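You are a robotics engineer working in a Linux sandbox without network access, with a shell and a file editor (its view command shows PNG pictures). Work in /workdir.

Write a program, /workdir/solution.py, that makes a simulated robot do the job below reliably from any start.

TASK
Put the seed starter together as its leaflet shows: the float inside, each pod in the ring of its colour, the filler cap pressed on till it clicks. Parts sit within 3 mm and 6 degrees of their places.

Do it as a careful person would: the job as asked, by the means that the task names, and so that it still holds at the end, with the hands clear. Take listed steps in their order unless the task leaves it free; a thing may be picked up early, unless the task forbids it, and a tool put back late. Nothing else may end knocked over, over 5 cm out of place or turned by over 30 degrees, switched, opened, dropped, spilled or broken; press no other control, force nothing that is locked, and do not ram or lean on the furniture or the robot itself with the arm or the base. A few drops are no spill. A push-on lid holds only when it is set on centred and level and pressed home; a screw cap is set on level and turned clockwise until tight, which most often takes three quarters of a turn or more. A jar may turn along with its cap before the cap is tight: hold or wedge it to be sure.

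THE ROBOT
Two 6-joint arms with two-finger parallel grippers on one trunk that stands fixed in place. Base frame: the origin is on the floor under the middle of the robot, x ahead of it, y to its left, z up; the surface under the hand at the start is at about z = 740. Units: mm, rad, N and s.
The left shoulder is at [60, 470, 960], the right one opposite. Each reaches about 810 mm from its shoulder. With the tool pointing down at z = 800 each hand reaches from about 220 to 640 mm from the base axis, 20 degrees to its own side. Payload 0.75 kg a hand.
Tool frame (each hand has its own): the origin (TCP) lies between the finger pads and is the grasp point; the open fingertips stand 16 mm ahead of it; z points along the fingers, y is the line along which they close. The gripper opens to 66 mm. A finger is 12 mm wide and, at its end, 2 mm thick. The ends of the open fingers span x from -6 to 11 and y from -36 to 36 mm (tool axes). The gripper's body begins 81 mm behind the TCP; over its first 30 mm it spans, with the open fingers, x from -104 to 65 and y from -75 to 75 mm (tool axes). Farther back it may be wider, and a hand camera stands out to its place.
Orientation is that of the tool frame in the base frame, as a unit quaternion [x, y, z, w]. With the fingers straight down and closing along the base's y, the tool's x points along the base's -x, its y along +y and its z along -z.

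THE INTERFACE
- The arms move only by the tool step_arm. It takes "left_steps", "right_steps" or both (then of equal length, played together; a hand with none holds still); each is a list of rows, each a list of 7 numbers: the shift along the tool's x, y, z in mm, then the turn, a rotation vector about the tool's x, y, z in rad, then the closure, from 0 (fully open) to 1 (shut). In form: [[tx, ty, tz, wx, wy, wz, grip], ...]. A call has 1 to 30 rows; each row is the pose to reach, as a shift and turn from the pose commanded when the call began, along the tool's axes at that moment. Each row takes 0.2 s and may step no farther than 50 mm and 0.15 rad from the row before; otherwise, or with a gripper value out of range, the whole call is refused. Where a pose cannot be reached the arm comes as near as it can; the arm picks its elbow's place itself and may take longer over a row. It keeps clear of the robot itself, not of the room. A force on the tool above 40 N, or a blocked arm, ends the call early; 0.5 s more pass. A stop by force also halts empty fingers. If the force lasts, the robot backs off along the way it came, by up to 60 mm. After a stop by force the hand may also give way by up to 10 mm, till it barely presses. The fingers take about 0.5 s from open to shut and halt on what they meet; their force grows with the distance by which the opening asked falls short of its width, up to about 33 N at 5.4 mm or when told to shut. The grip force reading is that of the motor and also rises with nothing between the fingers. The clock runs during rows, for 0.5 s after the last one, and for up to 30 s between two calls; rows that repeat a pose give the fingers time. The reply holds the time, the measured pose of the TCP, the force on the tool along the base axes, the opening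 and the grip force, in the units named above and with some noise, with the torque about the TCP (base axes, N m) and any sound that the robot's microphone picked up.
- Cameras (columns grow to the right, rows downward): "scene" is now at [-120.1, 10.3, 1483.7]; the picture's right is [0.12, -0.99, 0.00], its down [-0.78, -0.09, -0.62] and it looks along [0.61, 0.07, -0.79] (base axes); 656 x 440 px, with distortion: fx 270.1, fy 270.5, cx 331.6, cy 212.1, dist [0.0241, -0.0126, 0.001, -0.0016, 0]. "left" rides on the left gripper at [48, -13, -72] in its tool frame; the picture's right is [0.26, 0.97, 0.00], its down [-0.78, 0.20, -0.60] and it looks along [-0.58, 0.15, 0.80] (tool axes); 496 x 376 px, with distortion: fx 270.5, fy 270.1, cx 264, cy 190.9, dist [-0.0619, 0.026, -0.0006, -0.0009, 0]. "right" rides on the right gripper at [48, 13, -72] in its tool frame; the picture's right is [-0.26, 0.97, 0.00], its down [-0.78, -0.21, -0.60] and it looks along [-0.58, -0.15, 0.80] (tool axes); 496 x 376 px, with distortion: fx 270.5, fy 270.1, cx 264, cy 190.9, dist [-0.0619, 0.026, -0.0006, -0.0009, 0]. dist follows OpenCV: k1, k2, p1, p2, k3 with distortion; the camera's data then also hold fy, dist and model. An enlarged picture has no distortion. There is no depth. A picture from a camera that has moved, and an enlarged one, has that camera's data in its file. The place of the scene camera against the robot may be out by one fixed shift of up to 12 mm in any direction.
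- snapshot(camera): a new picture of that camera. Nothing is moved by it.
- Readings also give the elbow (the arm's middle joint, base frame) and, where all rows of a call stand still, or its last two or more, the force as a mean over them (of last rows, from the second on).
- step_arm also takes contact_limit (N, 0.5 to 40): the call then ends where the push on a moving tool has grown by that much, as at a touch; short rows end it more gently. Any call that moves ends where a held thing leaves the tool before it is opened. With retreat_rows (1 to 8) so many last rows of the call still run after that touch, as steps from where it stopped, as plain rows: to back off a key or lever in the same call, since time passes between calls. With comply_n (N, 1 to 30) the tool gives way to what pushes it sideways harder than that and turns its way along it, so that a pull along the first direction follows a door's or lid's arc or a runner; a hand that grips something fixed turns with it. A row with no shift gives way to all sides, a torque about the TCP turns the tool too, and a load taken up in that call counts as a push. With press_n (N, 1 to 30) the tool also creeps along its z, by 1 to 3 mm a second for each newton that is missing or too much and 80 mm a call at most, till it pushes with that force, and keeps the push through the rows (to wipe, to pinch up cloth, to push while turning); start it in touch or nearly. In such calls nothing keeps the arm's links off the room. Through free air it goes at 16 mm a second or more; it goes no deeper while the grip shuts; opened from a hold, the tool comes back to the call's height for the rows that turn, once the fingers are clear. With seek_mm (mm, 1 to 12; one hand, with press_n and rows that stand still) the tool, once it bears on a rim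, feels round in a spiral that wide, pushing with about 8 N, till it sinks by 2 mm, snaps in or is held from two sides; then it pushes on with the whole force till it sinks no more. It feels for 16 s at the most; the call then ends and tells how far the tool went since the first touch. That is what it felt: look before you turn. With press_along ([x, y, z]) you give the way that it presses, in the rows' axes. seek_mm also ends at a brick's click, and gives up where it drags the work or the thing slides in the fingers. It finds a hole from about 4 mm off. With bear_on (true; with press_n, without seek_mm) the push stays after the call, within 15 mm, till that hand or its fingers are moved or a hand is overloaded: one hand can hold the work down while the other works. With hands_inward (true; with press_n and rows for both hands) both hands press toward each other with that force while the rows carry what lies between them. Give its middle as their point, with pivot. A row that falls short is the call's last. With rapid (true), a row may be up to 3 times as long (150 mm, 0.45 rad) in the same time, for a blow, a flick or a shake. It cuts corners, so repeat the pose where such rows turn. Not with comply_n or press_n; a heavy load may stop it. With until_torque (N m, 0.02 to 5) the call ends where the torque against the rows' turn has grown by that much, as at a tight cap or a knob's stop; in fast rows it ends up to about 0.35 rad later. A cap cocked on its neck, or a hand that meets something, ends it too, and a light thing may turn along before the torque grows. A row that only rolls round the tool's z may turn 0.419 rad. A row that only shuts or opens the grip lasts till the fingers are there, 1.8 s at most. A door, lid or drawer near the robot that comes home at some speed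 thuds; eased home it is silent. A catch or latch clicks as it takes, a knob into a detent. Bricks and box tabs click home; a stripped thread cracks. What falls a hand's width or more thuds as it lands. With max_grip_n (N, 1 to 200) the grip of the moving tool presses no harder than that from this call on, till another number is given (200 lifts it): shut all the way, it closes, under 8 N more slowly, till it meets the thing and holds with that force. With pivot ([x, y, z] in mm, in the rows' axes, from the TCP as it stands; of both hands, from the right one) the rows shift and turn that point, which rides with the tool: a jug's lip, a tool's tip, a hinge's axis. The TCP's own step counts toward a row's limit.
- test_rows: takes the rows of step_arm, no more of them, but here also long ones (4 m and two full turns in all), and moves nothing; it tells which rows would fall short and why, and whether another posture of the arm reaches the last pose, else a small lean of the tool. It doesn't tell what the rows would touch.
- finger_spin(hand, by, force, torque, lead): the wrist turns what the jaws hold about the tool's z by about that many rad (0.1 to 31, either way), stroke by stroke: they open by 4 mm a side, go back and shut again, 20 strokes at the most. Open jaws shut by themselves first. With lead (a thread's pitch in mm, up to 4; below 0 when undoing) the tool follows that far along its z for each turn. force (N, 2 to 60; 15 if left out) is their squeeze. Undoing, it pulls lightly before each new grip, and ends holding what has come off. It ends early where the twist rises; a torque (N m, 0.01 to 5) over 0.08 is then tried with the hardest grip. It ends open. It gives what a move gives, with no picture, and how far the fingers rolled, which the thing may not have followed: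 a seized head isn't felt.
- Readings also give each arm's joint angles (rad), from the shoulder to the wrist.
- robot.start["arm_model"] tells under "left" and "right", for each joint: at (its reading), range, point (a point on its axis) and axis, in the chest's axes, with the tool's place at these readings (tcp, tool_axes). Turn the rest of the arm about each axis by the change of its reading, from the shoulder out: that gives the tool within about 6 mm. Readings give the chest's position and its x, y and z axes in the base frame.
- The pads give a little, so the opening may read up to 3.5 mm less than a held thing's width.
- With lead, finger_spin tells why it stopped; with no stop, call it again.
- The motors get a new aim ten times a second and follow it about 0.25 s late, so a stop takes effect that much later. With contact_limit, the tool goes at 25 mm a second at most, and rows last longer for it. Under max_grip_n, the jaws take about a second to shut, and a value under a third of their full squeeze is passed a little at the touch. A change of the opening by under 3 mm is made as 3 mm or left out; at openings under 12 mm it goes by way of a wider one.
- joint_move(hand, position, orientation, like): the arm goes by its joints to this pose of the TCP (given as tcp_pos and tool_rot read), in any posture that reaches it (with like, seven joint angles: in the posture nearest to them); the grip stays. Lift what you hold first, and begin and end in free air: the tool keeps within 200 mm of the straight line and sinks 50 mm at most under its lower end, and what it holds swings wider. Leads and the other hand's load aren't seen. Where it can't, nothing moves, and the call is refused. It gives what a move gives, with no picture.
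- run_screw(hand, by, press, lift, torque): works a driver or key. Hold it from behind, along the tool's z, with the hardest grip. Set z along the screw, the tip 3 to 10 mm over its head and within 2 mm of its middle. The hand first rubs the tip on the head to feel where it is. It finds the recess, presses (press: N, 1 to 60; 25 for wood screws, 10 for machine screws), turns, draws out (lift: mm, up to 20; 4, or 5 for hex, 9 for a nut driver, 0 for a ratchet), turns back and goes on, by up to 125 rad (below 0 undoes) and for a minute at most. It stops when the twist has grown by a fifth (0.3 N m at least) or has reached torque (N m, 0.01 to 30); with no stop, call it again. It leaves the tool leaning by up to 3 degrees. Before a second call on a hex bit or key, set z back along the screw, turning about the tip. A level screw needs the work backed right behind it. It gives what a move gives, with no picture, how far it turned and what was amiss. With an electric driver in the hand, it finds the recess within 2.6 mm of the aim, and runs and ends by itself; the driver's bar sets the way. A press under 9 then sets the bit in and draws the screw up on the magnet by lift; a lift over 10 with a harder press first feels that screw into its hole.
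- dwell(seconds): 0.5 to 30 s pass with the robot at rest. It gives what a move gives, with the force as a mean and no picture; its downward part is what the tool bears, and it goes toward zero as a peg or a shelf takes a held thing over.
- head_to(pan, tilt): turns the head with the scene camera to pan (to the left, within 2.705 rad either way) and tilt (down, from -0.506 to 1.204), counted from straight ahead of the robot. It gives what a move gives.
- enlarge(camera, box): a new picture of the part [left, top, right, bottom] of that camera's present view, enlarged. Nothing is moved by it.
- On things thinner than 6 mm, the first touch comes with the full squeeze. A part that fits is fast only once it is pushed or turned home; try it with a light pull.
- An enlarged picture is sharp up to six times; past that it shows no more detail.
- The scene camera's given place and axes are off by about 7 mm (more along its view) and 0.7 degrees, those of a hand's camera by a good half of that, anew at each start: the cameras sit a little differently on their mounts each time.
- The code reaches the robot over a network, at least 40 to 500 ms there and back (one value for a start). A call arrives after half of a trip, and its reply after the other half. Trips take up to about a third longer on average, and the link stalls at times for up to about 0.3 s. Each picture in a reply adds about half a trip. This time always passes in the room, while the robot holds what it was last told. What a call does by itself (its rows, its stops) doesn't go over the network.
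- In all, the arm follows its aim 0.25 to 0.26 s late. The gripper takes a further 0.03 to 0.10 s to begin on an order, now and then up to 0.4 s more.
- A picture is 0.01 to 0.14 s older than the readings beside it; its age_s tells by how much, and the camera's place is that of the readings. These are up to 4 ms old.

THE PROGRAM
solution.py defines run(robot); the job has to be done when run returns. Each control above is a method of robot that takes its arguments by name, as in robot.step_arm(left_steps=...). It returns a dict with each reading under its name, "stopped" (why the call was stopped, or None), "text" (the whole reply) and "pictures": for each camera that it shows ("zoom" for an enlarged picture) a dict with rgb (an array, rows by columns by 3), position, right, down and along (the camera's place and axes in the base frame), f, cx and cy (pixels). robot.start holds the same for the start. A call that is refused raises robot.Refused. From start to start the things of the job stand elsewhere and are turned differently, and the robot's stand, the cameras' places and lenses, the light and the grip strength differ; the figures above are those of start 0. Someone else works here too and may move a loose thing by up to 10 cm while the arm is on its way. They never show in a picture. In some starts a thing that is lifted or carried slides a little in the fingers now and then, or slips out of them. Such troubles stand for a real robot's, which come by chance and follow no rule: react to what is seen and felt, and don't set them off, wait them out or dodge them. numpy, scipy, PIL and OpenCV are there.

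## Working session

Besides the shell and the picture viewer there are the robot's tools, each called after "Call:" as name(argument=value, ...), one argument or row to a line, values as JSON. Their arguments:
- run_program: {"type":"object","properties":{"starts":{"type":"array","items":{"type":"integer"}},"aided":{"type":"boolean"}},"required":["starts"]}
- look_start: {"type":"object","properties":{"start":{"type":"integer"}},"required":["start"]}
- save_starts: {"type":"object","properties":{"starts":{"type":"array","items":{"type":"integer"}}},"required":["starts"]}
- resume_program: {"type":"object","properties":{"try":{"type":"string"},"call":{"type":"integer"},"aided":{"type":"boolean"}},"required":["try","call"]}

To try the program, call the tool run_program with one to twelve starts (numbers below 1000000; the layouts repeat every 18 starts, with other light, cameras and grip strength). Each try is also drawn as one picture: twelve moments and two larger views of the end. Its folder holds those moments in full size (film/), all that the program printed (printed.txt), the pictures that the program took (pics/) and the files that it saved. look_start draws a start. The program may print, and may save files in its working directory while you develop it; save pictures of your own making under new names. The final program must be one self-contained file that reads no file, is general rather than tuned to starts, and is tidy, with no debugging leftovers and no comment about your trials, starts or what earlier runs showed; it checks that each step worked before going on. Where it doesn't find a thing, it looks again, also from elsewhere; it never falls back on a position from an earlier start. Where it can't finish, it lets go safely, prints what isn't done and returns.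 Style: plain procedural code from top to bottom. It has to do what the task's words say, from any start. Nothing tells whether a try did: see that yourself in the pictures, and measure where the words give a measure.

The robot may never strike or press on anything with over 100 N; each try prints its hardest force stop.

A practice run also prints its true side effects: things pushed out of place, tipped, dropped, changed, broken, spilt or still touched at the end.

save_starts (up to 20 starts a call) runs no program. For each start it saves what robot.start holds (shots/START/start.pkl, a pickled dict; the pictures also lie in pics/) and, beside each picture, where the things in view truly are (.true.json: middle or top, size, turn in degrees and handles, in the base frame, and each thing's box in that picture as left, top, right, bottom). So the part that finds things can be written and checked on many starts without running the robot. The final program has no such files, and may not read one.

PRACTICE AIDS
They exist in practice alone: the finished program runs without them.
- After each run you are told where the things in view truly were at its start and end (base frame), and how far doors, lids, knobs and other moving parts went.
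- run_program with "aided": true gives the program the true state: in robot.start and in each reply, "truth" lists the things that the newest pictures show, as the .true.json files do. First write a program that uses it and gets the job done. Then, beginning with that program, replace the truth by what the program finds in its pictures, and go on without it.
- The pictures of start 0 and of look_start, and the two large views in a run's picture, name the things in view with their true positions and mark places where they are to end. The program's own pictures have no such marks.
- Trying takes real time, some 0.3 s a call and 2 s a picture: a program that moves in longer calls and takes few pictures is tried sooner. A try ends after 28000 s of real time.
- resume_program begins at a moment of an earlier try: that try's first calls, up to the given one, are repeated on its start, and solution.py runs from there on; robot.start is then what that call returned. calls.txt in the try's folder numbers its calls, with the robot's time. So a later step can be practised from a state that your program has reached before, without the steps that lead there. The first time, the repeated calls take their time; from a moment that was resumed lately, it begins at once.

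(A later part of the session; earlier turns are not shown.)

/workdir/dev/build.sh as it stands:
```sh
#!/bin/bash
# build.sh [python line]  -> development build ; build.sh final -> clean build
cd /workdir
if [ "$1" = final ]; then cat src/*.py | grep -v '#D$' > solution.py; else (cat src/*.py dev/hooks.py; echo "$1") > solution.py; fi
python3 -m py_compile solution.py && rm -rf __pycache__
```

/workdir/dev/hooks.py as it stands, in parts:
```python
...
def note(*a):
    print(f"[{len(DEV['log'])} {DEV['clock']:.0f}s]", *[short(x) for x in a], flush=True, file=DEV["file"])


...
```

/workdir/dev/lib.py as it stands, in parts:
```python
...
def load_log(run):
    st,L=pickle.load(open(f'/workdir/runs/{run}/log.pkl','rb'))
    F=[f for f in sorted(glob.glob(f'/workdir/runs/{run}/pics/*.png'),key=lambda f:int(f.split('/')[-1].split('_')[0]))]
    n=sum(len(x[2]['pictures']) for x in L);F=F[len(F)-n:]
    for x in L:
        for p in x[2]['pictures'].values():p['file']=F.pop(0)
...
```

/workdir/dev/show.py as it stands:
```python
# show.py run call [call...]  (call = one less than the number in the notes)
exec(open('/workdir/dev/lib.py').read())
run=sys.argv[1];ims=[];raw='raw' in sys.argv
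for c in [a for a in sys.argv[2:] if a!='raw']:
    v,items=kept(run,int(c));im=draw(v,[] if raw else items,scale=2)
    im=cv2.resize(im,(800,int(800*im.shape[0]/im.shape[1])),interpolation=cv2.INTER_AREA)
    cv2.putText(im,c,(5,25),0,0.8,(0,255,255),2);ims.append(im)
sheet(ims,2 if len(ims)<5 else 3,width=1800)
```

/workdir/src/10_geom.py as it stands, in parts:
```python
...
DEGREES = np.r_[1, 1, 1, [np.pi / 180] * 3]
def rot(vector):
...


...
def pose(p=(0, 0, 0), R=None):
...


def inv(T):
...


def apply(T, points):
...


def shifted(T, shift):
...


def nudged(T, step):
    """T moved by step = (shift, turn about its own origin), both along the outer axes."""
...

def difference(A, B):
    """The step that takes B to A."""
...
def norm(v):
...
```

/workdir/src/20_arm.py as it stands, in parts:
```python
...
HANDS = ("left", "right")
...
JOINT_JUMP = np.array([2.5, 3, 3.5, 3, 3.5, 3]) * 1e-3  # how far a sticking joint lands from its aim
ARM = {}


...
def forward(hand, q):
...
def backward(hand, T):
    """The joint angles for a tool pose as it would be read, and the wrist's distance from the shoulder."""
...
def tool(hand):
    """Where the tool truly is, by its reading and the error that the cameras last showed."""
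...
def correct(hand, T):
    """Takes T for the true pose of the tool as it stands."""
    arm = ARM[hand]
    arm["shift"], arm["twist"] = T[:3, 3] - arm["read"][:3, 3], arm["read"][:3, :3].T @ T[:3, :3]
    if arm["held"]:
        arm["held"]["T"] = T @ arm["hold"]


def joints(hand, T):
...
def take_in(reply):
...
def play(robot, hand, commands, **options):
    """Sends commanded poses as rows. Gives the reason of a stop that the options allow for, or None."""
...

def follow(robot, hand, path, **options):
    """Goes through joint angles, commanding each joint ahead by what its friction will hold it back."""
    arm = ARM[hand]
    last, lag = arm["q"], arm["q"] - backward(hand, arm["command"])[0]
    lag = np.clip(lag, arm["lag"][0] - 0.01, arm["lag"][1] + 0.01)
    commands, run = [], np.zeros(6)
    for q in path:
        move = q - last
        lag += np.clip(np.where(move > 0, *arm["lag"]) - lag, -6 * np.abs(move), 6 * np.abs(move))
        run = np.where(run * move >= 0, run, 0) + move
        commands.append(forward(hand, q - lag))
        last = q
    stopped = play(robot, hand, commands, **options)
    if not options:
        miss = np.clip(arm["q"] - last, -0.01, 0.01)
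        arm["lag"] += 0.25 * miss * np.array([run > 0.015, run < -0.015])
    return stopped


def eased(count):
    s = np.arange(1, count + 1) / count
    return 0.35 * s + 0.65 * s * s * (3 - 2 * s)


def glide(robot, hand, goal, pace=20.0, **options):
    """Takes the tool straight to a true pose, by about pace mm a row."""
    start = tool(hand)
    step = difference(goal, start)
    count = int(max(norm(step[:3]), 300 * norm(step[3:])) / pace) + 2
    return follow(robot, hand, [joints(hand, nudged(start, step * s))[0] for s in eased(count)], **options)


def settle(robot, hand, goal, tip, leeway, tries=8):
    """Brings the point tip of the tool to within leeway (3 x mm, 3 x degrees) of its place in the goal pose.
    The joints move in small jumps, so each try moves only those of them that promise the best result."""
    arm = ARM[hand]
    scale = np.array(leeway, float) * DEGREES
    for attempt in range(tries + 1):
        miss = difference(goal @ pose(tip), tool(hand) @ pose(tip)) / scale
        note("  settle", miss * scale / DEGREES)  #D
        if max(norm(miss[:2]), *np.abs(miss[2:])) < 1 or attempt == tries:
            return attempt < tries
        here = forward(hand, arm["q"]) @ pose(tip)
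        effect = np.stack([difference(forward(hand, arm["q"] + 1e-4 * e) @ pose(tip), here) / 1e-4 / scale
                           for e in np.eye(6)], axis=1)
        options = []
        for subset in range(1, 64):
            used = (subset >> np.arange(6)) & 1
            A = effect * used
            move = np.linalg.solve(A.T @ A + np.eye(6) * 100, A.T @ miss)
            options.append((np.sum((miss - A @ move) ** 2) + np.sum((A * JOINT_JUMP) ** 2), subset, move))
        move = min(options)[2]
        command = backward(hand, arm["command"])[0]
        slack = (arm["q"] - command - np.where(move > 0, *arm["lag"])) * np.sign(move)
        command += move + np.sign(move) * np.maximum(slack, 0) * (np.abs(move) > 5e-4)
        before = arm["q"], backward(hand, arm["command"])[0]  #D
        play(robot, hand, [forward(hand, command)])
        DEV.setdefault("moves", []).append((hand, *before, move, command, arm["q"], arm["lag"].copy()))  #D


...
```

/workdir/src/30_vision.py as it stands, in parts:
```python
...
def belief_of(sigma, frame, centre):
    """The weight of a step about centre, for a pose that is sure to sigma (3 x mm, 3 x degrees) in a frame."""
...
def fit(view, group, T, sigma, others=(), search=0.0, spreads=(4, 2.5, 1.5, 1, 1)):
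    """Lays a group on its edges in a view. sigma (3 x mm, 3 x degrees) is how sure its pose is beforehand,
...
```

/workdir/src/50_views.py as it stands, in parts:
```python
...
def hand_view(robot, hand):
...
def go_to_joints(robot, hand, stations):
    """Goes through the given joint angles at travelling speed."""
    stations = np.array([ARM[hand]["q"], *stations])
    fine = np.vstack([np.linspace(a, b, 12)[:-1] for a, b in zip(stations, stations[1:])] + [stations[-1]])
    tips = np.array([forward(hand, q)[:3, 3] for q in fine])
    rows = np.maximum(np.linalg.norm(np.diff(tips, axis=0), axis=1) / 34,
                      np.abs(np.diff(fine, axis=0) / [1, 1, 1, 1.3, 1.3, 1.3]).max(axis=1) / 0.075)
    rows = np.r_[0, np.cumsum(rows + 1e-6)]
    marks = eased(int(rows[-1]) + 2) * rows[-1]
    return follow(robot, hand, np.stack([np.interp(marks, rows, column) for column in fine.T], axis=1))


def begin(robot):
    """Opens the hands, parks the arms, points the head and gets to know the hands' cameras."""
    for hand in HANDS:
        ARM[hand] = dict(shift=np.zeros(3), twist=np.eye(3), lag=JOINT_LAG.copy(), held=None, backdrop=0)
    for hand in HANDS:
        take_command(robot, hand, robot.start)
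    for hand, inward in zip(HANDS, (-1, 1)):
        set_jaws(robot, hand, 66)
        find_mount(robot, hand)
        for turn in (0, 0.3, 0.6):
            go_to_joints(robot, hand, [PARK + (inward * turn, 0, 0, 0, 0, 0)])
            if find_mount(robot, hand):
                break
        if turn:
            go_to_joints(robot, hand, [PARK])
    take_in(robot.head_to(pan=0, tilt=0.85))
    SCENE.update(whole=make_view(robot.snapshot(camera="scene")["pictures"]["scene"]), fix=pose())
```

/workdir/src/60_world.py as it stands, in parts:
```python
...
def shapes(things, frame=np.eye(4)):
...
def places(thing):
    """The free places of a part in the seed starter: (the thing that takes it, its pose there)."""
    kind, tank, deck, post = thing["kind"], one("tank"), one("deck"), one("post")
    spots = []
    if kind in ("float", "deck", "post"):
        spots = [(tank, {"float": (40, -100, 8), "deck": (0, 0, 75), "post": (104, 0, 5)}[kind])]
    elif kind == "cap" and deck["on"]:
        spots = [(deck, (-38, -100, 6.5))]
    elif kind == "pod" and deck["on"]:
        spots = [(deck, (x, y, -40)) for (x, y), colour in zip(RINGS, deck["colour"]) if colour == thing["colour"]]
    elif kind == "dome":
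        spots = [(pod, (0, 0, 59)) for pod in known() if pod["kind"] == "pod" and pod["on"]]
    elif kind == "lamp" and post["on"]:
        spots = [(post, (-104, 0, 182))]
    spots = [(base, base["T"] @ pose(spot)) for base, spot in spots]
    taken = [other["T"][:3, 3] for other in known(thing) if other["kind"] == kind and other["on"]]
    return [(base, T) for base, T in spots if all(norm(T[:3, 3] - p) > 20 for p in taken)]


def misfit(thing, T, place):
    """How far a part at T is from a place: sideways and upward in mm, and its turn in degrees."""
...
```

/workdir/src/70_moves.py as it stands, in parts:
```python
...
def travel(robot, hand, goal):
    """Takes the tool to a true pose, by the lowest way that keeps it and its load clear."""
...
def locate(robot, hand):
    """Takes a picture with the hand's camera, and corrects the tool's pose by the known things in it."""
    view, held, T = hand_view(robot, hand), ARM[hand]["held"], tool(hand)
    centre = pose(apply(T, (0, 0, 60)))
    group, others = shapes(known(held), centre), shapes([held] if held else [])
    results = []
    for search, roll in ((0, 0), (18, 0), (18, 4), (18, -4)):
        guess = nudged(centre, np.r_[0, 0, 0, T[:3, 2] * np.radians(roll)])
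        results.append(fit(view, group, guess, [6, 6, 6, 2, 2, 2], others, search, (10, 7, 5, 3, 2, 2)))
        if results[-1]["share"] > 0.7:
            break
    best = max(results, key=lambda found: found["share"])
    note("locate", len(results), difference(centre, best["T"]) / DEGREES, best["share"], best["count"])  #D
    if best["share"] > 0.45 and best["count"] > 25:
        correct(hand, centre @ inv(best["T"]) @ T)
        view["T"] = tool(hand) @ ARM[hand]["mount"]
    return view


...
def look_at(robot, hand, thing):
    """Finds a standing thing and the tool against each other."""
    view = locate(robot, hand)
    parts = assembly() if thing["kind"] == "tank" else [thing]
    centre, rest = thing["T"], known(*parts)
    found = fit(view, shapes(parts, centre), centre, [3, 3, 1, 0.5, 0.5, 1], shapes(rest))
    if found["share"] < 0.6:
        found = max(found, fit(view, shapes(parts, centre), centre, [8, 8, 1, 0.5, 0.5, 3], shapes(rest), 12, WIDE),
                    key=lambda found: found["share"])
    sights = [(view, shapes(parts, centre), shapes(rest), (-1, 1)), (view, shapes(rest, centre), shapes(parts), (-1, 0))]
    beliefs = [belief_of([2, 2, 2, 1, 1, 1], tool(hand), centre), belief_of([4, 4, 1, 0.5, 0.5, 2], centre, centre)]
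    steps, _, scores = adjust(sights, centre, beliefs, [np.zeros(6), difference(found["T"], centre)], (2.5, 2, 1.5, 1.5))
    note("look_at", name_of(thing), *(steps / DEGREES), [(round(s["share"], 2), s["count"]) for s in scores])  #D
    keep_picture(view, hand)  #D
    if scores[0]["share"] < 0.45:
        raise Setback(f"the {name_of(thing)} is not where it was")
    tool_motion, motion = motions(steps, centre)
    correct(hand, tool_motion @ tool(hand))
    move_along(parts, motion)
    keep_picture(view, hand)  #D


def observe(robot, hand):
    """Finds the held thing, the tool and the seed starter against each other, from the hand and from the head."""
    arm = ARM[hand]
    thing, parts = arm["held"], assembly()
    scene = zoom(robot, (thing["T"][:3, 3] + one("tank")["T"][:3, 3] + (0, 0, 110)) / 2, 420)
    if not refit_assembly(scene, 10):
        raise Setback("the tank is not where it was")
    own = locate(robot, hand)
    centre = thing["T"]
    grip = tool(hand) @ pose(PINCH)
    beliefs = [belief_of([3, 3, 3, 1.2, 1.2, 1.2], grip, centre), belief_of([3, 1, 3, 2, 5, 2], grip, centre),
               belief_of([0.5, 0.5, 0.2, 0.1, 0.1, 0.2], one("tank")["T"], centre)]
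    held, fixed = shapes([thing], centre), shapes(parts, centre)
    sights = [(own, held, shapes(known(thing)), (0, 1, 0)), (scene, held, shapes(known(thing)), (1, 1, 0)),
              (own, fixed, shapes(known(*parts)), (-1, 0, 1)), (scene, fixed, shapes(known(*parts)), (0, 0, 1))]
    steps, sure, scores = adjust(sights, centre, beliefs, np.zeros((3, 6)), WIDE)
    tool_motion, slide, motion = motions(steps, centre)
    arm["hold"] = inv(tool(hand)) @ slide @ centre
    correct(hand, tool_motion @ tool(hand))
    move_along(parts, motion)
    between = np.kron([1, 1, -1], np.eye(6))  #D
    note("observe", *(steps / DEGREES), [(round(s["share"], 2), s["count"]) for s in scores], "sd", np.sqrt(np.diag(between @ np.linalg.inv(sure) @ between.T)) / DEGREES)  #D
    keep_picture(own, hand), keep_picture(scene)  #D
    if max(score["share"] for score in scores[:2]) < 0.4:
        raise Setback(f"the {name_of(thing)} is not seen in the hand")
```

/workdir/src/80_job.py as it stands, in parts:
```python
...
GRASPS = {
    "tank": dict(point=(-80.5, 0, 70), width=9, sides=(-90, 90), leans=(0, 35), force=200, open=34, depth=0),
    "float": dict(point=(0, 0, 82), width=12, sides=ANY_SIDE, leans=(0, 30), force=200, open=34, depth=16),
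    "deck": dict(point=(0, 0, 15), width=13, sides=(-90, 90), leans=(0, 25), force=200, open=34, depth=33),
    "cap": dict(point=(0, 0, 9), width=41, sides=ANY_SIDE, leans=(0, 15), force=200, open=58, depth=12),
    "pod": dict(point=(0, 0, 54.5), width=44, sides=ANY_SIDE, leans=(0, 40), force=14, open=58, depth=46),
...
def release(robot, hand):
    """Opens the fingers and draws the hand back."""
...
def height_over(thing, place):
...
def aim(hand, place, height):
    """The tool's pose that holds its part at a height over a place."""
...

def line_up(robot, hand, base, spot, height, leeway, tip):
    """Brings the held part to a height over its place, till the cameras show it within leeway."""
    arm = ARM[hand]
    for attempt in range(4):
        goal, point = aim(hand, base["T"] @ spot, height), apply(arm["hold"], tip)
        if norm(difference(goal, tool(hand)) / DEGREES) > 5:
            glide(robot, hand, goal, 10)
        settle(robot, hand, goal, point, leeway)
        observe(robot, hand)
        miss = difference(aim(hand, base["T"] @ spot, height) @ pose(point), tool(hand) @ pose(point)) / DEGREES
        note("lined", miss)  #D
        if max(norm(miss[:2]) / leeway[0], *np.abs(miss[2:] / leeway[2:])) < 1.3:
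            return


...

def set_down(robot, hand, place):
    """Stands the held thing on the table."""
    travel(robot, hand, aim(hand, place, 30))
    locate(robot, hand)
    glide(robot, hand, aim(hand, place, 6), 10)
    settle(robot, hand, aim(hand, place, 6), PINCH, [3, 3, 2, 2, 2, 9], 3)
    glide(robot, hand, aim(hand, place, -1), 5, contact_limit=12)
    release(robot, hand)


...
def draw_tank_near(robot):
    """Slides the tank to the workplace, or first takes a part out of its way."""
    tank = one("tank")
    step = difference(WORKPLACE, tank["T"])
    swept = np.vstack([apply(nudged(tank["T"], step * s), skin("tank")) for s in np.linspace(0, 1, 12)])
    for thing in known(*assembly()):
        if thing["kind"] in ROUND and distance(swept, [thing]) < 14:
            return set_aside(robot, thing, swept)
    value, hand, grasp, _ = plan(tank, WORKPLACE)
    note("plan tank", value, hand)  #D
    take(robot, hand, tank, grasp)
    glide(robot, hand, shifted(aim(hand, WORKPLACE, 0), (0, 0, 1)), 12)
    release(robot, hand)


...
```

```bash
cd /workdir; sed -n '/===== deck/,/===== cap/p' runs/012_start20/notes.txt | grep -v "look_at\|assembly" | cut -c1-150 | sed -n 8,60p; tail -8 runs/012_start20/notes.txt | cut -c1-150; cat > /tmp/j.py <<'E'
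exec(open('/workdir/dev/lib.py').read())
np.set_printoptions(precision=1,linewidth=220)
V=pickle.load(open(f'/workdir/runs/{sys.argv[1]}/views.pkl','rb'))
for h,q0,c0,move,c1,q1,lag in V['moves']:
    if h==sys.argv[2]:
        f=lambda a:' '.join(f'{x*1e3:5.1f}' for x in a)
        print('want',f(move),'| got',f(q1-q0),'| cmd',f(c1-c0),'| lag',f(q1-c1))
print(lag*1e3)
E
python3 /tmp/j.py 012_start20 left
```

```text
[77 117s]   settle [-1.3 0.9 -1.6 0.2 0.2 0.3]
[78 119s]   settle [-0.4 0.8 0.7 0.1 0.0 0.4]
[79 121s] shut deck 13.70 20.10
[80 122s] travel left [315.5 16.9 897.3] height 888.40 spare -2.43 (31 25)
[83 127s] locate 3 [0.0 -3.6 3.9 -1.8 -2.1 1.6] 1.00 7
[83 127s] observe [0.7 -5.7 4.2 -1.7 -0.6 0.2] [0.0 0.0 -0.3 -0.2 -0.4 0.0] [0.0 0.0 0.0 -0.0 0.0 0.0] ((0.89 356) (0.98 674) (0.00 0) (0.61 210)) sd 
[85 132s]   settle [0.8 -0.9 1.7 -0.1 0.0 -0.1]
[86 133s]   settle [1.7 -1.5 1.8 -0.3 -0.2 0.0]
[87 134s]   settle [1.3 -0.9 1.7 -0.1 -0.0 0.1]
[88 135s]   settle [1.0 -0.3 1.7 -0.0 0.1 0.2]
[89 136s]   settle [-0.6 -0.5 1.8 -0.1 0.4 -0.1]
[90 138s]   settle [-1.5 1.1 1.5 0.4 0.5 -0.2]
[91 139s]   settle [-0.8 0.1 1.7 0.2 0.3 -0.2]
[92 140s]   settle [-1.0 -0.4 1.7 0.1 0.4 0.1]
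[93 141s]   settle [-0.3 0.2 1.6 0.3 0.2 0.3]
[95 141s] locate 4 [2.0 0.3 -6.1 -0.4 -1.4 -0.3] 0.50 43
[95 141s] observe [-0.4 -0.4 3.3 1.1 1.3 0.4] [-0.0 -0.0 0.0 -0.0 0.0 -0.0] [-0.1 0.1 0.0 -0.0 -0.0 0.0] ((0.87 350) (0.84 562) (0.86 38) (0.67 373)) 
[95 141s] lined [-1.7 0.4 4.4 -0.4 0.2 0.2]
[95 141s]   settle [-1.7 0.4 4.4 -0.4 0.2 0.2]
[96 144s]   settle [-0.1 -0.3 0.2 -0.5 -0.1 0.2]
[98 144s] locate 4 [-0.2 -0.7 -4.1 2.6 -0.8 -0.5] 0.45 60
[98 144s] observe [-2.6 0.8 1.4 -0.3 0.8 -0.2] [-0.0 0.0 0.0 0.0 -0.0 0.0] [0.1 0.0 0.0 -0.0 -0.0 0.0] ((0.87 349) (0.88 609) (0.70 13) (0.63 316)) sd
[98 144s] lined [2.1 -2.9 -1.2 -0.2 -0.9 0.3]
[98 144s]   settle [2.1 -2.9 -1.2 -0.2 -0.9 0.3]
[99 148s]   settle [1.5 -0.4 -1.3 0.4 -0.8 -0.1]
[100 149s]   settle [0.1 -0.9 -1.3 0.4 -0.4 0.1]
[101 150s]   settle [-0.0 -0.9 -1.3 0.4 -0.4 0.1]
[102 151s]   settle [-0.0 -0.9 -1.3 0.4 -0.4 0.1]
[103 152s]   settle [-0.0 -0.9 -1.3 0.4 -0.4 0.0]
[104 153s]   settle [-0.0 -0.9 -1.3 0.4 -0.4 0.0]
[105 155s]   settle [-0.0 -0.9 -1.3 0.4 -0.4 0.0]
[106 156s]   settle [-0.0 -0.9 -1.3 0.4 -0.4 0.0]
[108 156s] locate 4 [3.5 -0.7 -4.2 -0.8 -2.1 0.0] 0.64 48
[108 156s] observe [1.3 -0.6 1.1 0.8 0.8 0.1] [-0.0 0.0 0.0 0.0 0.1 -0.0] [0.0 0.2 0.0 -0.1 0.0 0.0] ((0.90 358) (0.81 543) (0.83 35) (0.76 382)) sd [
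[108 156s] lined [-3.6 2.0 1.9 0.2 0.8 0.1]
[108 156s]   settle [-3.6 2.0 1.9 0.2 0.8 0.1]
[109 159s]   settle [-0.7 0.6 0.2 0.1 0.2 -0.2]
[110 160s]   settle [0.7 -1.2 0.2 -0.4 -0.2 0.2]
[111 162s]   settle [0.9 -1.3 0.2 -0.5 -0.3 0.2]
[112 163s]   settle [-0.5 0.5 -0.0 0.0 0.1 0.3]
[113 164s]   settle [-0.4 0.5 -0.0 0.0 0.1 -0.0]
[115 164s] locate 4 [3.2 0.8 -2.8 2.6 0.2 -1.7] 0.59 49
[115 164s] observe [-1.6 1.2 -0.7 -2.3 -0.7 1.8] [-0.0 -0.0 -0.0 0.0 0.0 -0.0] [-0.1 -0.0 0.0 -0.0 0.0 -0.0] ((0.88 350) (0.83 558) (0.64 28) (0.57 29
[115 164s] lined [-2.6 -0.2 3.0 -0.3 0.6 -0.1]
[116 168s] down None (1.83 1.46 0.36) [0.0 1.8 7.3]
[118 168s] locate 4 [-1.4 -2.7 3.2 -0.2 1.7 -0.4] 0.60 67
[118 168s] observe [-2.2 1.8 0.0 -0.1 -1.4 0.2] [-0.6 0.2 0.2 0.4 2.2 -0.3] [-0.1 0.0 0.1 -0.0 0.0 -0.1] ((0.84 338) (0.76 509) (0.61 55) (0.50 311)) 
[118 168s] seen (1.48 4.89 2.30)
[121 174s] locate 1 [0.0 0.2 -1.1 -0.5 -0.3 -0.1] 0.71 587
[121 174s] left [-1.4 -1.1 4.1 -0.5 2.5 -0.3]
[121 174s] travel left [466.8 462.8 1043.3] height 898.54 spare 0 (35 258)
[128 179s] ===== cap
[234 335s] travel right [272.9 123.5 918.6] height 942.27 spare -0.62 (19 26)
[236 340s] assembly [1.4 1.2 -0.0 0.0 0.0 -0.3] 0.22 0.50 True
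[237 340s] locate 4 [-0.7 2.2 8.4 2.2 0.7 1.7] 0.69 286
[237 340s] observe [0.1 -2.4 3.6 0.2 -0.7 -0.4] [1.0 4.0 -4.6 -0.4 0.5 0.1] [1.9 0.4 0.2 -0.0 0.1 -0.2] ((0.53 109) (0.46 4) (0.55 242) (0.08 72)) sd 
[238 344s]   settle [-7.1 -4.7 -22.9 -2.4 1.6 -0.0]
[239 345s]   settle [-0.6 0.6 -1.3 0.2 -0.3 -0.2]
[240 345s] assembly [10.6 1.3 0.0 -0.0 0.0 1.2] 0.03 0.32 True
[240 345s] real 321.63 cpu 40.97
want   0.0 -34.6  39.4  35.6   0.0 -21.3 | got   0.0 -21.0  35.0  35.0  -3.0 -23.0 | cmd   0.0 -52.7  49.8  42.4   0.0 -21.3 | lag  -2.4  40.4  -3.1  -2.6   3.5   3.7
want   0.0 -12.6   0.0   0.0   8.6   0.0 | got   0.0 -11.0   5.0   2.0  15.0  -2.0 | cmd   0.0 -12.6   0.0   0.0  17.1   0.0 | lag  -2.4  42.0   1.9  -0.6   1.4   1.7
want   0.0  -3.7   0.0   0.0 -11.9   0.0 | got   0.0  -7.0   0.0   2.0 -14.0  -2.0 | cmd   0.0  -3.7   0.0   0.0 -16.8   0.0 | lag  -2.4  38.7   1.9   1.4   4.2  -0.3
want   0.0   0.0   0.0 -37.4  -7.7  13.8 | got   0.0   2.0  -5.0 -40.0  -4.0  16.0 | cmd   0.0   0.0   0.0 -37.4  -9.7  13.8 | lag   0.4   9.6   8.9  11.7   9.4  -8.7
want   0.0   0.0   0.0   5.2   0.0  -3.7 | got   0.0   0.0   0.0  12.0  -3.0  -2.0 | cmd   0.0   0.0   0.0  18.9   0.0 -15.3 | lag   0.4   9.6   8.9   4.8   6.4   4.6
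want   0.0   0.0   0.0  -7.6   6.1   0.0 | got   0.0   0.0   0.0  -7.0   3.0  -1.0 | cmd   0.0   0.0   0.0  -8.7  17.5   0.0 | lag   0.4   9.6   8.9   6.5  -8.1   3.6
want   0.0   0.0   0.0   0.0   0.0  -1.1 | got   0.0   0.0   0.0   0.0   7.0   0.0 | cmd   0.0   0.0   0.0   0.0   0.0  -1.1 | lag   0.4   9.6   8.9   6.5  -1.1   4.7
want   0.0   3.9   0.0   5.6   0.0  -8.6 | got   0.0   5.0   0.0   0.0  -1.0   2.0 | cmd   0.0   3.9   0.0   7.8   0.0 -11.6 | lag   5.3   5.0  -1.1  -4.7   1.8  13.9
want   0.0  -5.1   0.0   0.0   0.0   0.0 | got   0.0   0.0   0.0  -1.0   4.0   2.0 | cmd   0.0 -28.3   0.0   0.0   0.0   0.0 | lag  -3.9  34.4   8.9   5.8   1.6  -5.6
want   0.0   0.0   0.0   0.0  -9.5   0.0 | got   0.0   0.0   0.0   0.0  -4.0   2.0 | cmd   0.0   0.0   0.0   0.0  -9.5   0.0 | lag  -3.9  34.4   8.9   5.8   7.0  -3.6
want   0.0   0.0   0.0   0.0  -6.4   0.0 | got   0.0   0.0   0.0   0.0  -2.0   2.0 | cmd   0.0   0.0   0.0   0.0  -6.4   0.0 | lag  -3.9  34.4   8.9   5.8  11.4  -1.6
want   0.0  -4.2   0.0   3.3   0.0  -4.8 | got   0.0   0.0   0.0   7.0  -3.0  -7.0 | cmd   0.0  -4.2   0.0   7.5   0.0  -9.1 | lag  -3.9  38.6   8.9   5.4   8.4   0.5
want   0.0   0.0   0.0  -3.5   0.0   0.0 | got   0.0   0.0   0.0  -4.0  -9.0   0.0 | cmd   0.0   0.0   0.0  -3.5   0.0   0.0 | lag  -3.9  38.6   8.9   4.9  -0.6   0.5
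want   0.0   0.0   0.0   0.0   8.1   0.0 | got   2.0   0.0   0.0  -2.0   6.0   3.0 | cmd   0.0   0.0   0.0   0.0  11.0   0.0 | lag  -1.9  38.6   8.9   2.9  -5.5   3.5
want   0.0   0.0   0.0   0.0   0.0   2.4 | got   0.0   0.0   0.0   2.0   1.0   4.0 | cmd   0.0   0.0   0.0   0.0   0.0  10.0 | lag  -1.9  38.6   8.9   4.9  -4.5  -2.5
want   0.0   0.0   0.0  -5.4   0.0   0.0 | got   0.0   0.0   0.0  -5.0   0.0   5.0 | cmd   0.0   0.0   0.0  -5.6   0.0   0.0 | lag  -1.9  38.6   8.9   5.5  -4.5   2.5
want   0.0  -8.9   0.0  -6.4  10.6   0.0 | got   0.0  -7.0   0.0  -4.0  12.0   0.0 | cmd   0.0  -8.9   0.0  -6.4  10.6   0.0 | lag  -1.9  40.5   8.9   7.9  -3.2   2.5
want   0.0   0.0   0.0   0.0 -15.7  -4.2 | got   0.0   0.0   0.0  -5.0 -10.0  -4.0 | cmd   0.0   0.0   0.0   0.0 -20.0  -4.3 | lag  -1.9  40.5   8.9   2.9   6.9   2.8
want   0.0   0.0   0.0   5.5  -5.1   0.0 | got   0.0   0.0   0.0   7.0  -3.0   0.0 | cmd   0.0   0.0   0.0   6.7  -5.1   0.0 | lag  -1.9  40.5   8.9   3.1   8.9   2.8
want   0.0   0.0   0.0   0.0   0.0  -1.4 | got   0.0   0.0   0.0   0.0   0.0   0.0 | cmd   0.0   0.0   0.0   0.0   0.0  -1.4 | lag  -1.9  40.5   8.9   3.1   8.9   4.2
want   0.0   0.0   0.0   0.0   0.0  -1.4 | got   0.0   0.0   0.0   0.0   0.0   0.0 | cmd   0.0   0.0   0.0   0.0   0.0  -1.4 | lag  -1.9  40.5   8.9   3.1   8.9   5.6
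want   0.0   0.0   0.0   0.0   0.0  -1.4 | got   0.0   0.0   0.0   0.0   0.0  -1.0 | cmd   0.0   0.0   0.0   0.0   0.0  -1.4 | lag  -1.9  40.5   8.9   3.1   8.9   6.0
want   0.0   0.0   0.0   0.0   0.0  -0.4 | got   0.0   0.0   0.0   0.0   0.0   0.0 | cmd   0.0   0.0   0.0   0.0   0.0  -0.4 | lag  -1.9  40.5   8.9   3.1   8.9   6.4
want   0.0   0.0   0.0   0.0   0.0  -0.4 | got   0.0   0.0   0.0   0.0   0.0   0.0 | cmd   0.0   0.0   0.0   0.0   0.0  -0.4 | lag  -1.9  40.5   8.9   3.1   8.9   6.8
want   0.0   0.0   0.0   0.0   0.0  -0.4 | got   0.0   0.0   0.0   0.0   0.0   0.0 | cmd   0.0   0.0   0.0   0.0   0.0  -0.4 | lag  -1.9  40.5   8.9   3.1   8.9   7.3
want   0.0  -4.3   0.0  -8.7  18.6   0.0 | got   0.0  -6.0   0.0  -7.0  13.0  -4.0 | cmd   0.0  -4.3   0.0 -10.7  31.0   0.0 | lag  -1.9  38.8   8.9   6.8  -9.0   3.3
want   0.0   0.0   0.0   0.0   4.1   3.8 | got   0.0   0.0   0.0  -2.0  11.0   7.0 | cmd   0.0   0.0   0.0   0.0   4.1  11.2 | lag  -1.9  38.8   8.9   4.8  -2.1  -1.0
want   0.0   0.0   0.0   0.0  -6.2   0.0 | got   0.0   0.0   0.0   0.0   2.0   0.0 | cmd   0.0   0.0   0.0   0.0  -9.5   0.0 | lag  -1.9  38.8   8.9   4.8   9.4  -1.0
want   0.0   0.0   0.0   0.0  -7.3   0.0 | got   0.0   0.0   0.0   0.0 -11.0   3.0 | cmd   0.0   0.0   0.0   0.0  -7.3   0.0 | lag  -1.9  38.8   8.9   4.8   5.7   2.0
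want   0.0   0.0   0.0   0.0   0.0  -5.2 | got   0.0   0.0   0.0   0.0   0.0  -5.0 | cmd   0.0   0.0   0.0   0.0   0.0  -5.8 | lag  -1.9  38.8   8.9   4.8   5.7   2.8
[[-1.5 -3.3 -5.6  3.8  1.4 -6.1]
 [ 1.1 26.8  1.3 11.9 14.5 -3.3]]
```

```bash
cd /workdir; python3 dev/show.py 012_start20 116 120 171 172 175 235 raw
```

```text
(no output)
```

View /workdir/pics/a.png

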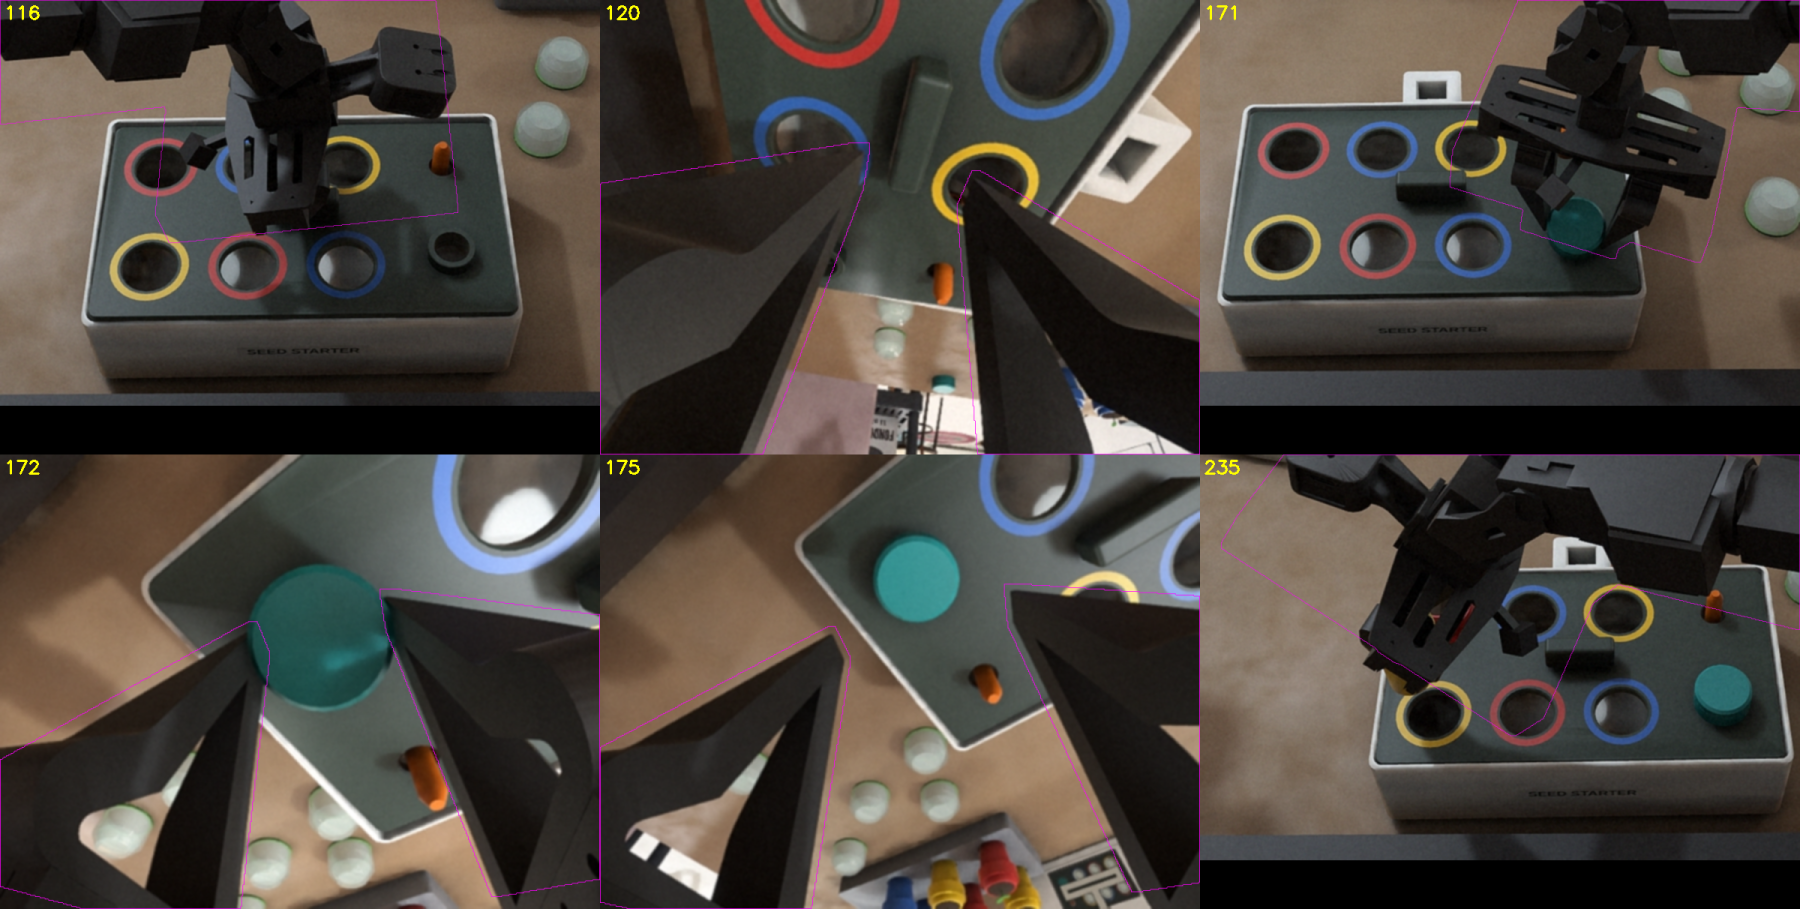

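```bash
cd /workdir; cat > /tmp/k.py <<'E'
exec(open('/workdir/dev/lib.py').read())
np.set_printoptions(precision=2,linewidth=220)
def jac(h,q):
    T=forward(h,q);return np.stack([difference(forward(h,q+1e-5*e),T)/1e-5 for e in np.eye(6)],1)*np.r_[[1e-3]*3,1,1,1][:,None]
for run in sys.argv[1:]:
    st,L=load_log(run)
    for h in HANDS:ARM[h]=dict(shift=np.zeros(3),twist=np.eye(3),held=None)
    C={};D={h:[] for h in HANDS}
    for k,(n,a,r) in enumerate(L):
        if n=='joint_move':C[a['hand']]=pose(a['position'],Rotation.from_quat(a['orientation']).as_matrix())
        if n=='step_arm':
            take_in(r);h='left' if 'left_steps' in a else 'right'
            if h not in C:continue
            if r['stopped']:print(k,r['text'][:600]);del C[h];continue
            row=a[h+'_steps'][-1];C[h]=C[h]@pose(row[:3],rot(row[3:6]))
            q=ARM[h]['q'];tau=jac(h,q).T@np.r_[r[h+'_contact_force'],r[h+'_moment']]
            D[h].append((q-backward(h,C[h])[0],tau))
    for h in HANDS:
        x=np.array([d[0] for d in D[h]]);y=np.array([d[1] for d in D[h]]);print(run,h,len(x))
        for j in range(6):
            p=np.polyfit(x[:,j],y[:,j],1);print('  j',j,'kp %.1f zero %.1f mrad'%(p[0],-p[1]/p[0]*1e3),'res %.2f'%np.std(y[:,j]-np.polyval(p,x[:,j])),'tau range',np.percentile(y[:,j],[5,95]),'lag',np.percentile(x[:,j],[5,95])*1e3)
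E
python3 /tmp/k.py 011_start2 012_start20
```

```text
011_start2 left 22
  j 0 kp 36.4 zero 1.6 mrad res 0.38 tau range [-0.4   0.47] lag [-3.11 23.3 ]
  j 1 kp 53.9 zero 9.1 mrad res 0.77 tau range [-1.04  2.3 ] lag [ 1.83 43.07]
  j 2 kp 154.6 zero 5.6 mrad res 1.13 tau range [-2.01  2.66] lag [-2.96 14.72]
  j 3 kp 11.1 zero -1.7 mrad res 0.11 tau range [-0.08  0.29] lag [-1.55  6.55]
  j 4 kp 55.5 zero 7.0 mrad res 1.07 tau range [-1.57  1.76] lag [-1.27 14.44]
  j 5 kp -3.0 zero -2.9 mrad res 0.04 tau range [-0.07  0.06] lag [-4.    5.09]
011_start2 right 24
  j 0 kp 20.9 zero -4.4 mrad res 0.28 tau range [-0.27  0.54] lag [-1.95  2.17]
  j 1 kp 65.1 zero 21.0 mrad res 0.94 tau range [-1.46  1.54] lag [ 0.27 35.34]
  j 2 kp 111.8 zero 9.2 mrad res 0.79 tau range [-2.17  0.57] lag [-3.85 10.03]
  j 3 kp 5.7 zero -4.9 mrad res 0.12 tau range [-0.18  0.18] lag [-5.28  5.03]
  j 4 kp 110.1 zero 6.1 mrad res 0.63 tau range [-1.53  1.22] lag [-0.8  11.09]
  j 5 kp 1.6 zero -0.5 mrad res 0.03 tau range [-0.04  0.04] lag [-8.38  5.48]
170 clock: 240.2
left_tcp_pos: [466.9, 468.3, 1047.6]
left_tool_rot: [0.0, 0.999, -0.001, 0.05]
left_contact_force: [-1.2, 0.6, -1.8]
left_moment: [-0.02, -0.12, 0.0]
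left_finger_gap: 29.8
left_gripper_force: 0.1
left_joint angles: [0.003, 0.093, 0.0, 1.501, 0.0, 1.449, 0.003]
left_elbow: [146.9, 470.2, 1252.8]
right_tcp_pos: [279.3, -79.8, 853.0]
right_tool_rot: [0.15, 0.988, 0.019, -0.039]
right_contact_force: [-1.0, -1.4, -0.4]
right_moment: [0.17, -0.1, -0.02]
right_finger_gap: 39.1
right_gripper_force: 20.0
right_joint angles: [1.019, 0.461, 0.0, 1.635, 0.103, 1.044, 1.267]
right_elbow: [158.
012_start20 left 52
  j 0 kp 37.7 zero -1.7 mrad res 0.34 tau range [-0.42  0.76] lag [-3.86  3.86]
  j 1 kp 70.3 zero 14.0 mrad res 0.92 tau range [-1.21  2.49] lag [ 4.43 40.5 ]
  j 2 kp 194.0 zero 7.3 mrad res 0.85 tau range [-2.32  2.2 ] lag [-1.84 14.95]
  j 3 kp 10.7 zero -0.6 mrad res 0.11 tau range [-0.16  0.25] lag [-2.51  9.19]
  j 4 kp 47.6 zero 8.3 mrad res 0.87 tau range [-1.63  1.67] lag [-6.53  9.01]
  j 5 kp 1.2 zero -3.7 mrad res 0.03 tau range [-0.05  0.05] lag [-9.98  7.74]
012_start20 right 42
  j 0 kp -0.2 zero -27.9 mrad res 0.19 tau range [-0.34  0.28] lag [-4.9  3.4]
  j 1 kp 61.0 zero 17.9 mrad res 0.65 tau range [-1.16  1.39] lag [ 1.74 36.48]
  j 2 kp 148.7 zero 8.1 mrad res 0.68 tau range [-1.9   0.98] lag [ 0.06 11.81]
  j 3 kp 13.7 zero 0.9 mrad res 0.08 tau range [-0.17  0.12] lag [-5.24  6.63]
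  j 4 kp 18.1 zero 18.5 mrad res 0.64 tau range [-1.3  0.8] lag [-4.2   4.69]
  j 5 kp 0.7 zero -3.3 mrad res 0.03 tau range [-0.06  0.06] lag [-6.83  6.5 ]
```

```bash
cd /workdir; python3 - <<'E'
s=open('src/20_arm.py').read()
s=s.replace('''ARM = {}
''','''STIFFNESS = np.array([43, 80, 200, 10, 37, 10]) * 1e3  # N mm a radian
ARM = {}
''',1)
s=s.replace('''    if arm["held"]:
        arm["held"]["T"] = T @ arm["hold"]
''','''    arm["seen at"] = arm["read"]
    if arm["held"]:
        arm["held"]["T"] = T @ arm["hold"]


def doubt(hand):
    """How sure the tool's pose is (3 x mm, 3 x degrees): the less, the farther it went since it was last seen."""
    step = difference(ARM[hand]["read"], ARM[hand]["seen at"])
    way = norm(step[:3]) + 300 * norm(step[3:])
    return np.repeat([min(0.8 + 0.03 * way, 7), min(0.3 + 0.008 * way, 2)], 3)


def effect_of_joints(hand, q, tip):
    """The step of a point of the tool for each radian of each joint."""
    here = forward(hand, q) @ pose(tip)
    return np.stack([difference(forward(hand, q + 1e-4 * e) @ pose(tip), here) / 1e-4 for e in np.eye(6)], axis=1)
''')
s=s.replace('''        here = forward(hand, arm["q"]) @ pose(tip)
        effect = np.stack([difference(forward(hand, arm["q"] + 1e-4 * e) @ pose(tip), here) / 1e-4 / scale
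                           for e in np.eye(6)], axis=1)
''','''        effect = effect_of_joints(hand, arm["q"], tip) / scale[:, None]
''')
i=s.index("def follow(");j=s.index("def eased")
s=s[:i]+'''def follow(robot, hand, path, push=None, tip=(0, 0, 0)):
    """Goes through joint angles, commanding each joint ahead by what its friction will hold it back.
    With push, the joints are also wound up so that the point tip of the tool presses down with that force."""
    arm = ARM[hand]
    last, lag = arm["q"], arm["q"] - backward(hand, arm["command"])[0]
    lag = np.clip(lag, arm["lag"][0] - 0.005, arm["lag"][1] + 0.005)
    commands, run = [], np.zeros(6)
    for q, force in zip(path, np.broadcast_to(push or 0 if np.ndim(push) == 0 else push, len(path))):
        move = q - last
        lag += np.clip(np.where(move > 0, *arm["lag"]) - lag, -6 * np.abs(move), 6 * np.abs(move))
        run = np.where(run * move >= 0, run, 0) + move
        wound = effect_of_joints(hand, q, tip)[2] * force / STIFFNESS if force else 0
        commands.append(forward(hand, q - lag - wound))
        last = q
    play(robot, hand, commands)
    if push is None:
        miss = np.clip(arm["q"] - last, -0.01, 0.01)
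        arm["lag"] += 0.25 * miss * np.array([run > 0.015, run < -0.015])


'''+s[j:]
s=s.replace('''    return follow(robot, hand, [joints(hand, nudged(start, step * s))[0] for s in eased(count)], **options)''','''    follow(robot, hand, [joints(hand, nudged(start, step * s))[0] for s in eased(count)], **options)''')
open('src/20_arm.py','w').write(s)

s=open('src/50_views.py').read()
s=s.replace("held=None, backdrop=0)","held=None, backdrop=0)\n        ARM[hand][\"seen at\"] = pose()")
s=s.replace("    return follow(robot, hand, np.stack","    follow(robot, hand, np.stack")
open('src/50_views.py','w').write(s)

s=open('src/60_world.py').read()
s=s.replace('"deck": (0, 0, 75)','"deck": (0, 0, 77)')
open('src/60_world.py','w').write(s)

s=open('src/70_moves.py').read()
s=s.replace('''    view, held, T = hand_view(robot, hand), ARM[hand]["held"], tool(hand)
''','''    view, held, T = hand_view(robot, hand), ARM[hand]["held"], tool(hand)
    if doubt(hand)[0] < 3:
        return view
''')
s=s.replace("guess, [6, 6, 6, 2, 2, 2], others","guess, doubt(hand), others")
s=s.replace('''best["count"] > 25:
        correct(hand, centre @ inv(best["T"]) @ T)
''','''best["count"] > 60:
        correct(hand, centre @ inv(best["T"]) @ T)
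        ARM[hand]["seen at"] = shifted(ARM[hand]["read"], (0, 0, 50))
''')
s=s.replace("belief_of([2, 2, 2, 1, 1, 1], tool(hand), centre)","belief_of(doubt(hand), tool(hand), centre)")
s=s.replace("belief_of([3, 3, 3, 1.2, 1.2, 1.2], grip, centre)","belief_of(doubt(hand), grip, centre)")
s=s.replace("fit(view, shapes(parts, centre), centre, [3, 3, 1, 0.5, 0.5, 1], shapes(rest))","fit(view, shapes(parts, centre), centre, [3, 3, 2, 1, 1, 1], shapes(rest))")
open('src/70_moves.py','w').write(s)

s=open('src/80_job.py').read()
i=s.index("def line_up(");j=s.index("def set_down")
s=s[:i]+'''# For each part: how high over its seat it begins to enter, how finely it is lined up there (3 x mm, 3 x degrees),
# the point that leads, and how hard it is pushed home (N).
SEATS = {
    "float": dict(entry=16, leeway=[1.0, 1.0, 2.5, 1.5, 1.5, 3], tip=(0, 0, 0), push=1),
    "deck": dict(entry=8, leeway=[0.9, 0.9, 2.5, 0.8, 0.8, 0.35], tip=(0, 0, 0), push=2),
    "cap": dict(entry=12, leeway=[1.0, 1.0, 2.5, 2.5, 2.5, 3], tip=(0, 0, 0), push=3),
    "pod": dict(entry=46, leeway=[2.0, 2.0, 3.0, 2.5, 2.5, 3], tip=(0, 0, 10), push=1),
    "dome": dict(entry=8, leeway=[1.0, 1.0, 2.5, 2.5, 2.5, 3], tip=(0, 0, 0), push=1),
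    "post": dict(entry=70, leeway=[0.9, 0.9, 2.5, 0.8, 0.8, 1.5], tip=(0, 0, 0), push=3),
    "lamp": dict(entry=24, leeway=[0.8, 0.8, 2.5, 1.0, 1.0, 1.0], tip=(104, 0, 0), push=2),
}


def line_up(robot, hand, base, spot):
    """Brings the held part to just over its entry, till the cameras show it in line with its seat."""
    arm = ARM[hand]
    seat = SEATS[arm["held"]["kind"]]
    height, leeway = seat["entry"] + 5, np.array(seat["leeway"])
    for attempt in range(4):
        goal, tip = aim(hand, base["T"] @ spot, height), apply(arm["hold"], seat["tip"])
        if norm(difference(goal, tool(hand)) / DEGREES) > 5:
            glide(robot, hand, goal, 10)
        settle(robot, hand, goal, tip, leeway, 5)
        observe(robot, hand)
        miss = difference(aim(hand, base["T"] @ spot, height) @ pose(tip), tool(hand) @ pose(tip)) / DEGREES
        note("lined", miss)  #D
        if max(norm(miss[:2]) / leeway[0], *np.abs(miss[2:] / leeway[2:])) < 1.4:
            return


def wiggle(robot, hand, place, radius, push):
    """Rubs the held part round on what it rests on, pressing lightly."""
    arm = ARM[hand]
    height = max(height_over(arm["held"], place) - 1, 0)
    turns = np.linspace(0, 4 * np.pi, 18)
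    sizes = radius * np.minimum(1, np.minimum(turns + 0.5, 4 * np.pi - turns) / 2)
    path = [joints(hand, shifted(aim(hand, place, height), (r * np.cos(a), r * np.sin(a), 0)))[0]
            for a, r in zip(turns, sizes)]
    follow(robot, hand, path, push, apply(arm["hold"], SEATS[arm["held"]["kind"]]["tip"]))


def put_in(robot, hand, base, spot):
    arm = ARM[hand]
    thing = arm["held"]
    seat, depth = SEATS[thing["kind"]], GRASPS[thing["kind"]]["depth"]
    travel(robot, hand, aim(hand, base["T"] @ spot, depth + 25))
    observe(robot, hand)
    if depth > seat["entry"] + 5:
        glide(robot, hand, aim(hand, base["T"] @ spot, depth + 4), 10)
    for attempt in range(4):
        line_up(robot, hand, base, spot)
        place, tip = base["T"] @ spot, apply(arm["hold"], seat["tip"])
        glide(robot, hand, aim(hand, place, max(seat["entry"] - 9, 0)), 4, push=0)
        note("enter", misfit(thing, thing["T"], place), arm["force"])  #D
        if height_over(thing, place) > max(seat["entry"] - 5, 4):
            wiggle(robot, hand, place, 2.5, 2)
            note("wiggled", misfit(thing, thing["T"], place), arm["force"])  #D
        if height_over(thing, place) < seat["entry"] - 4:
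            break
    glide(robot, hand, aim(hand, place, 0), 7, push=seat["push"], tip=tip)
    for attempt in range(3):
        note("down", misfit(thing, thing["T"], place), arm["force"])  #D
        observe(robot, hand)
        place = base["T"] @ spot
        aside, height, turn = misfit(thing, thing["T"], place)
        note("seen", aside, height, turn)  #D
        if thing["kind"] == "cap" or height < 2.5 and turn < 2 * seat["leeway"][3]:
            break
        wiggle(robot, hand, place, 2, seat["push"] + 1)
    if thing["kind"] == "cap":
        q = arm["q"]
        for force in (6, 10, 15, 20, 25, 30):
            follow(robot, hand, [q] * 3, force, tip)
            note("press", force, misfit(thing, thing["T"], place), arm["force"], arm["heard"].split("head")[-1][-100:])
            if "click" in arm["heard"]:
                break
        observe(robot, hand)
        note("seen", misfit(thing, thing["T"], place))  #D
    follow(robot, hand, [arm["q"]] * 2, 0)
    release(robot, hand)
    look_at(robot, hand, thing)
    note("left", difference(inv(base["T"] @ spot) @ thing["T"], pose()) / DEGREES)  #D
    thing["on"] = base
    thing["T"] = base["T"] @ spot


'''+s[j:]
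s=s.replace("glide(robot, hand, aim(hand, place, -1), 5, contact_limit=12)","glide(robot, hand, aim(hand, place, -1), 5, push=0)")
s=s.replace('open=34, depth=33)','open=34, depth=31)')
s=s.replace("(0, 0, 1)), 12)\n","(0, 0, 1)), 12, push=0)\n")
open('src/80_job.py','w').write(s)
E
dev/build.sh; grep -n "" runs/012_start20/calls.txt | sed -n '68,73p'
```

```text
68:68 104.3 s enlarge
69:69 105.1 s enlarge
70:70 105.8 s enlarge
71:71 106.5 s enlarge
72:72 111.6 s step_arm
73:73 112.0 s snapshot
```

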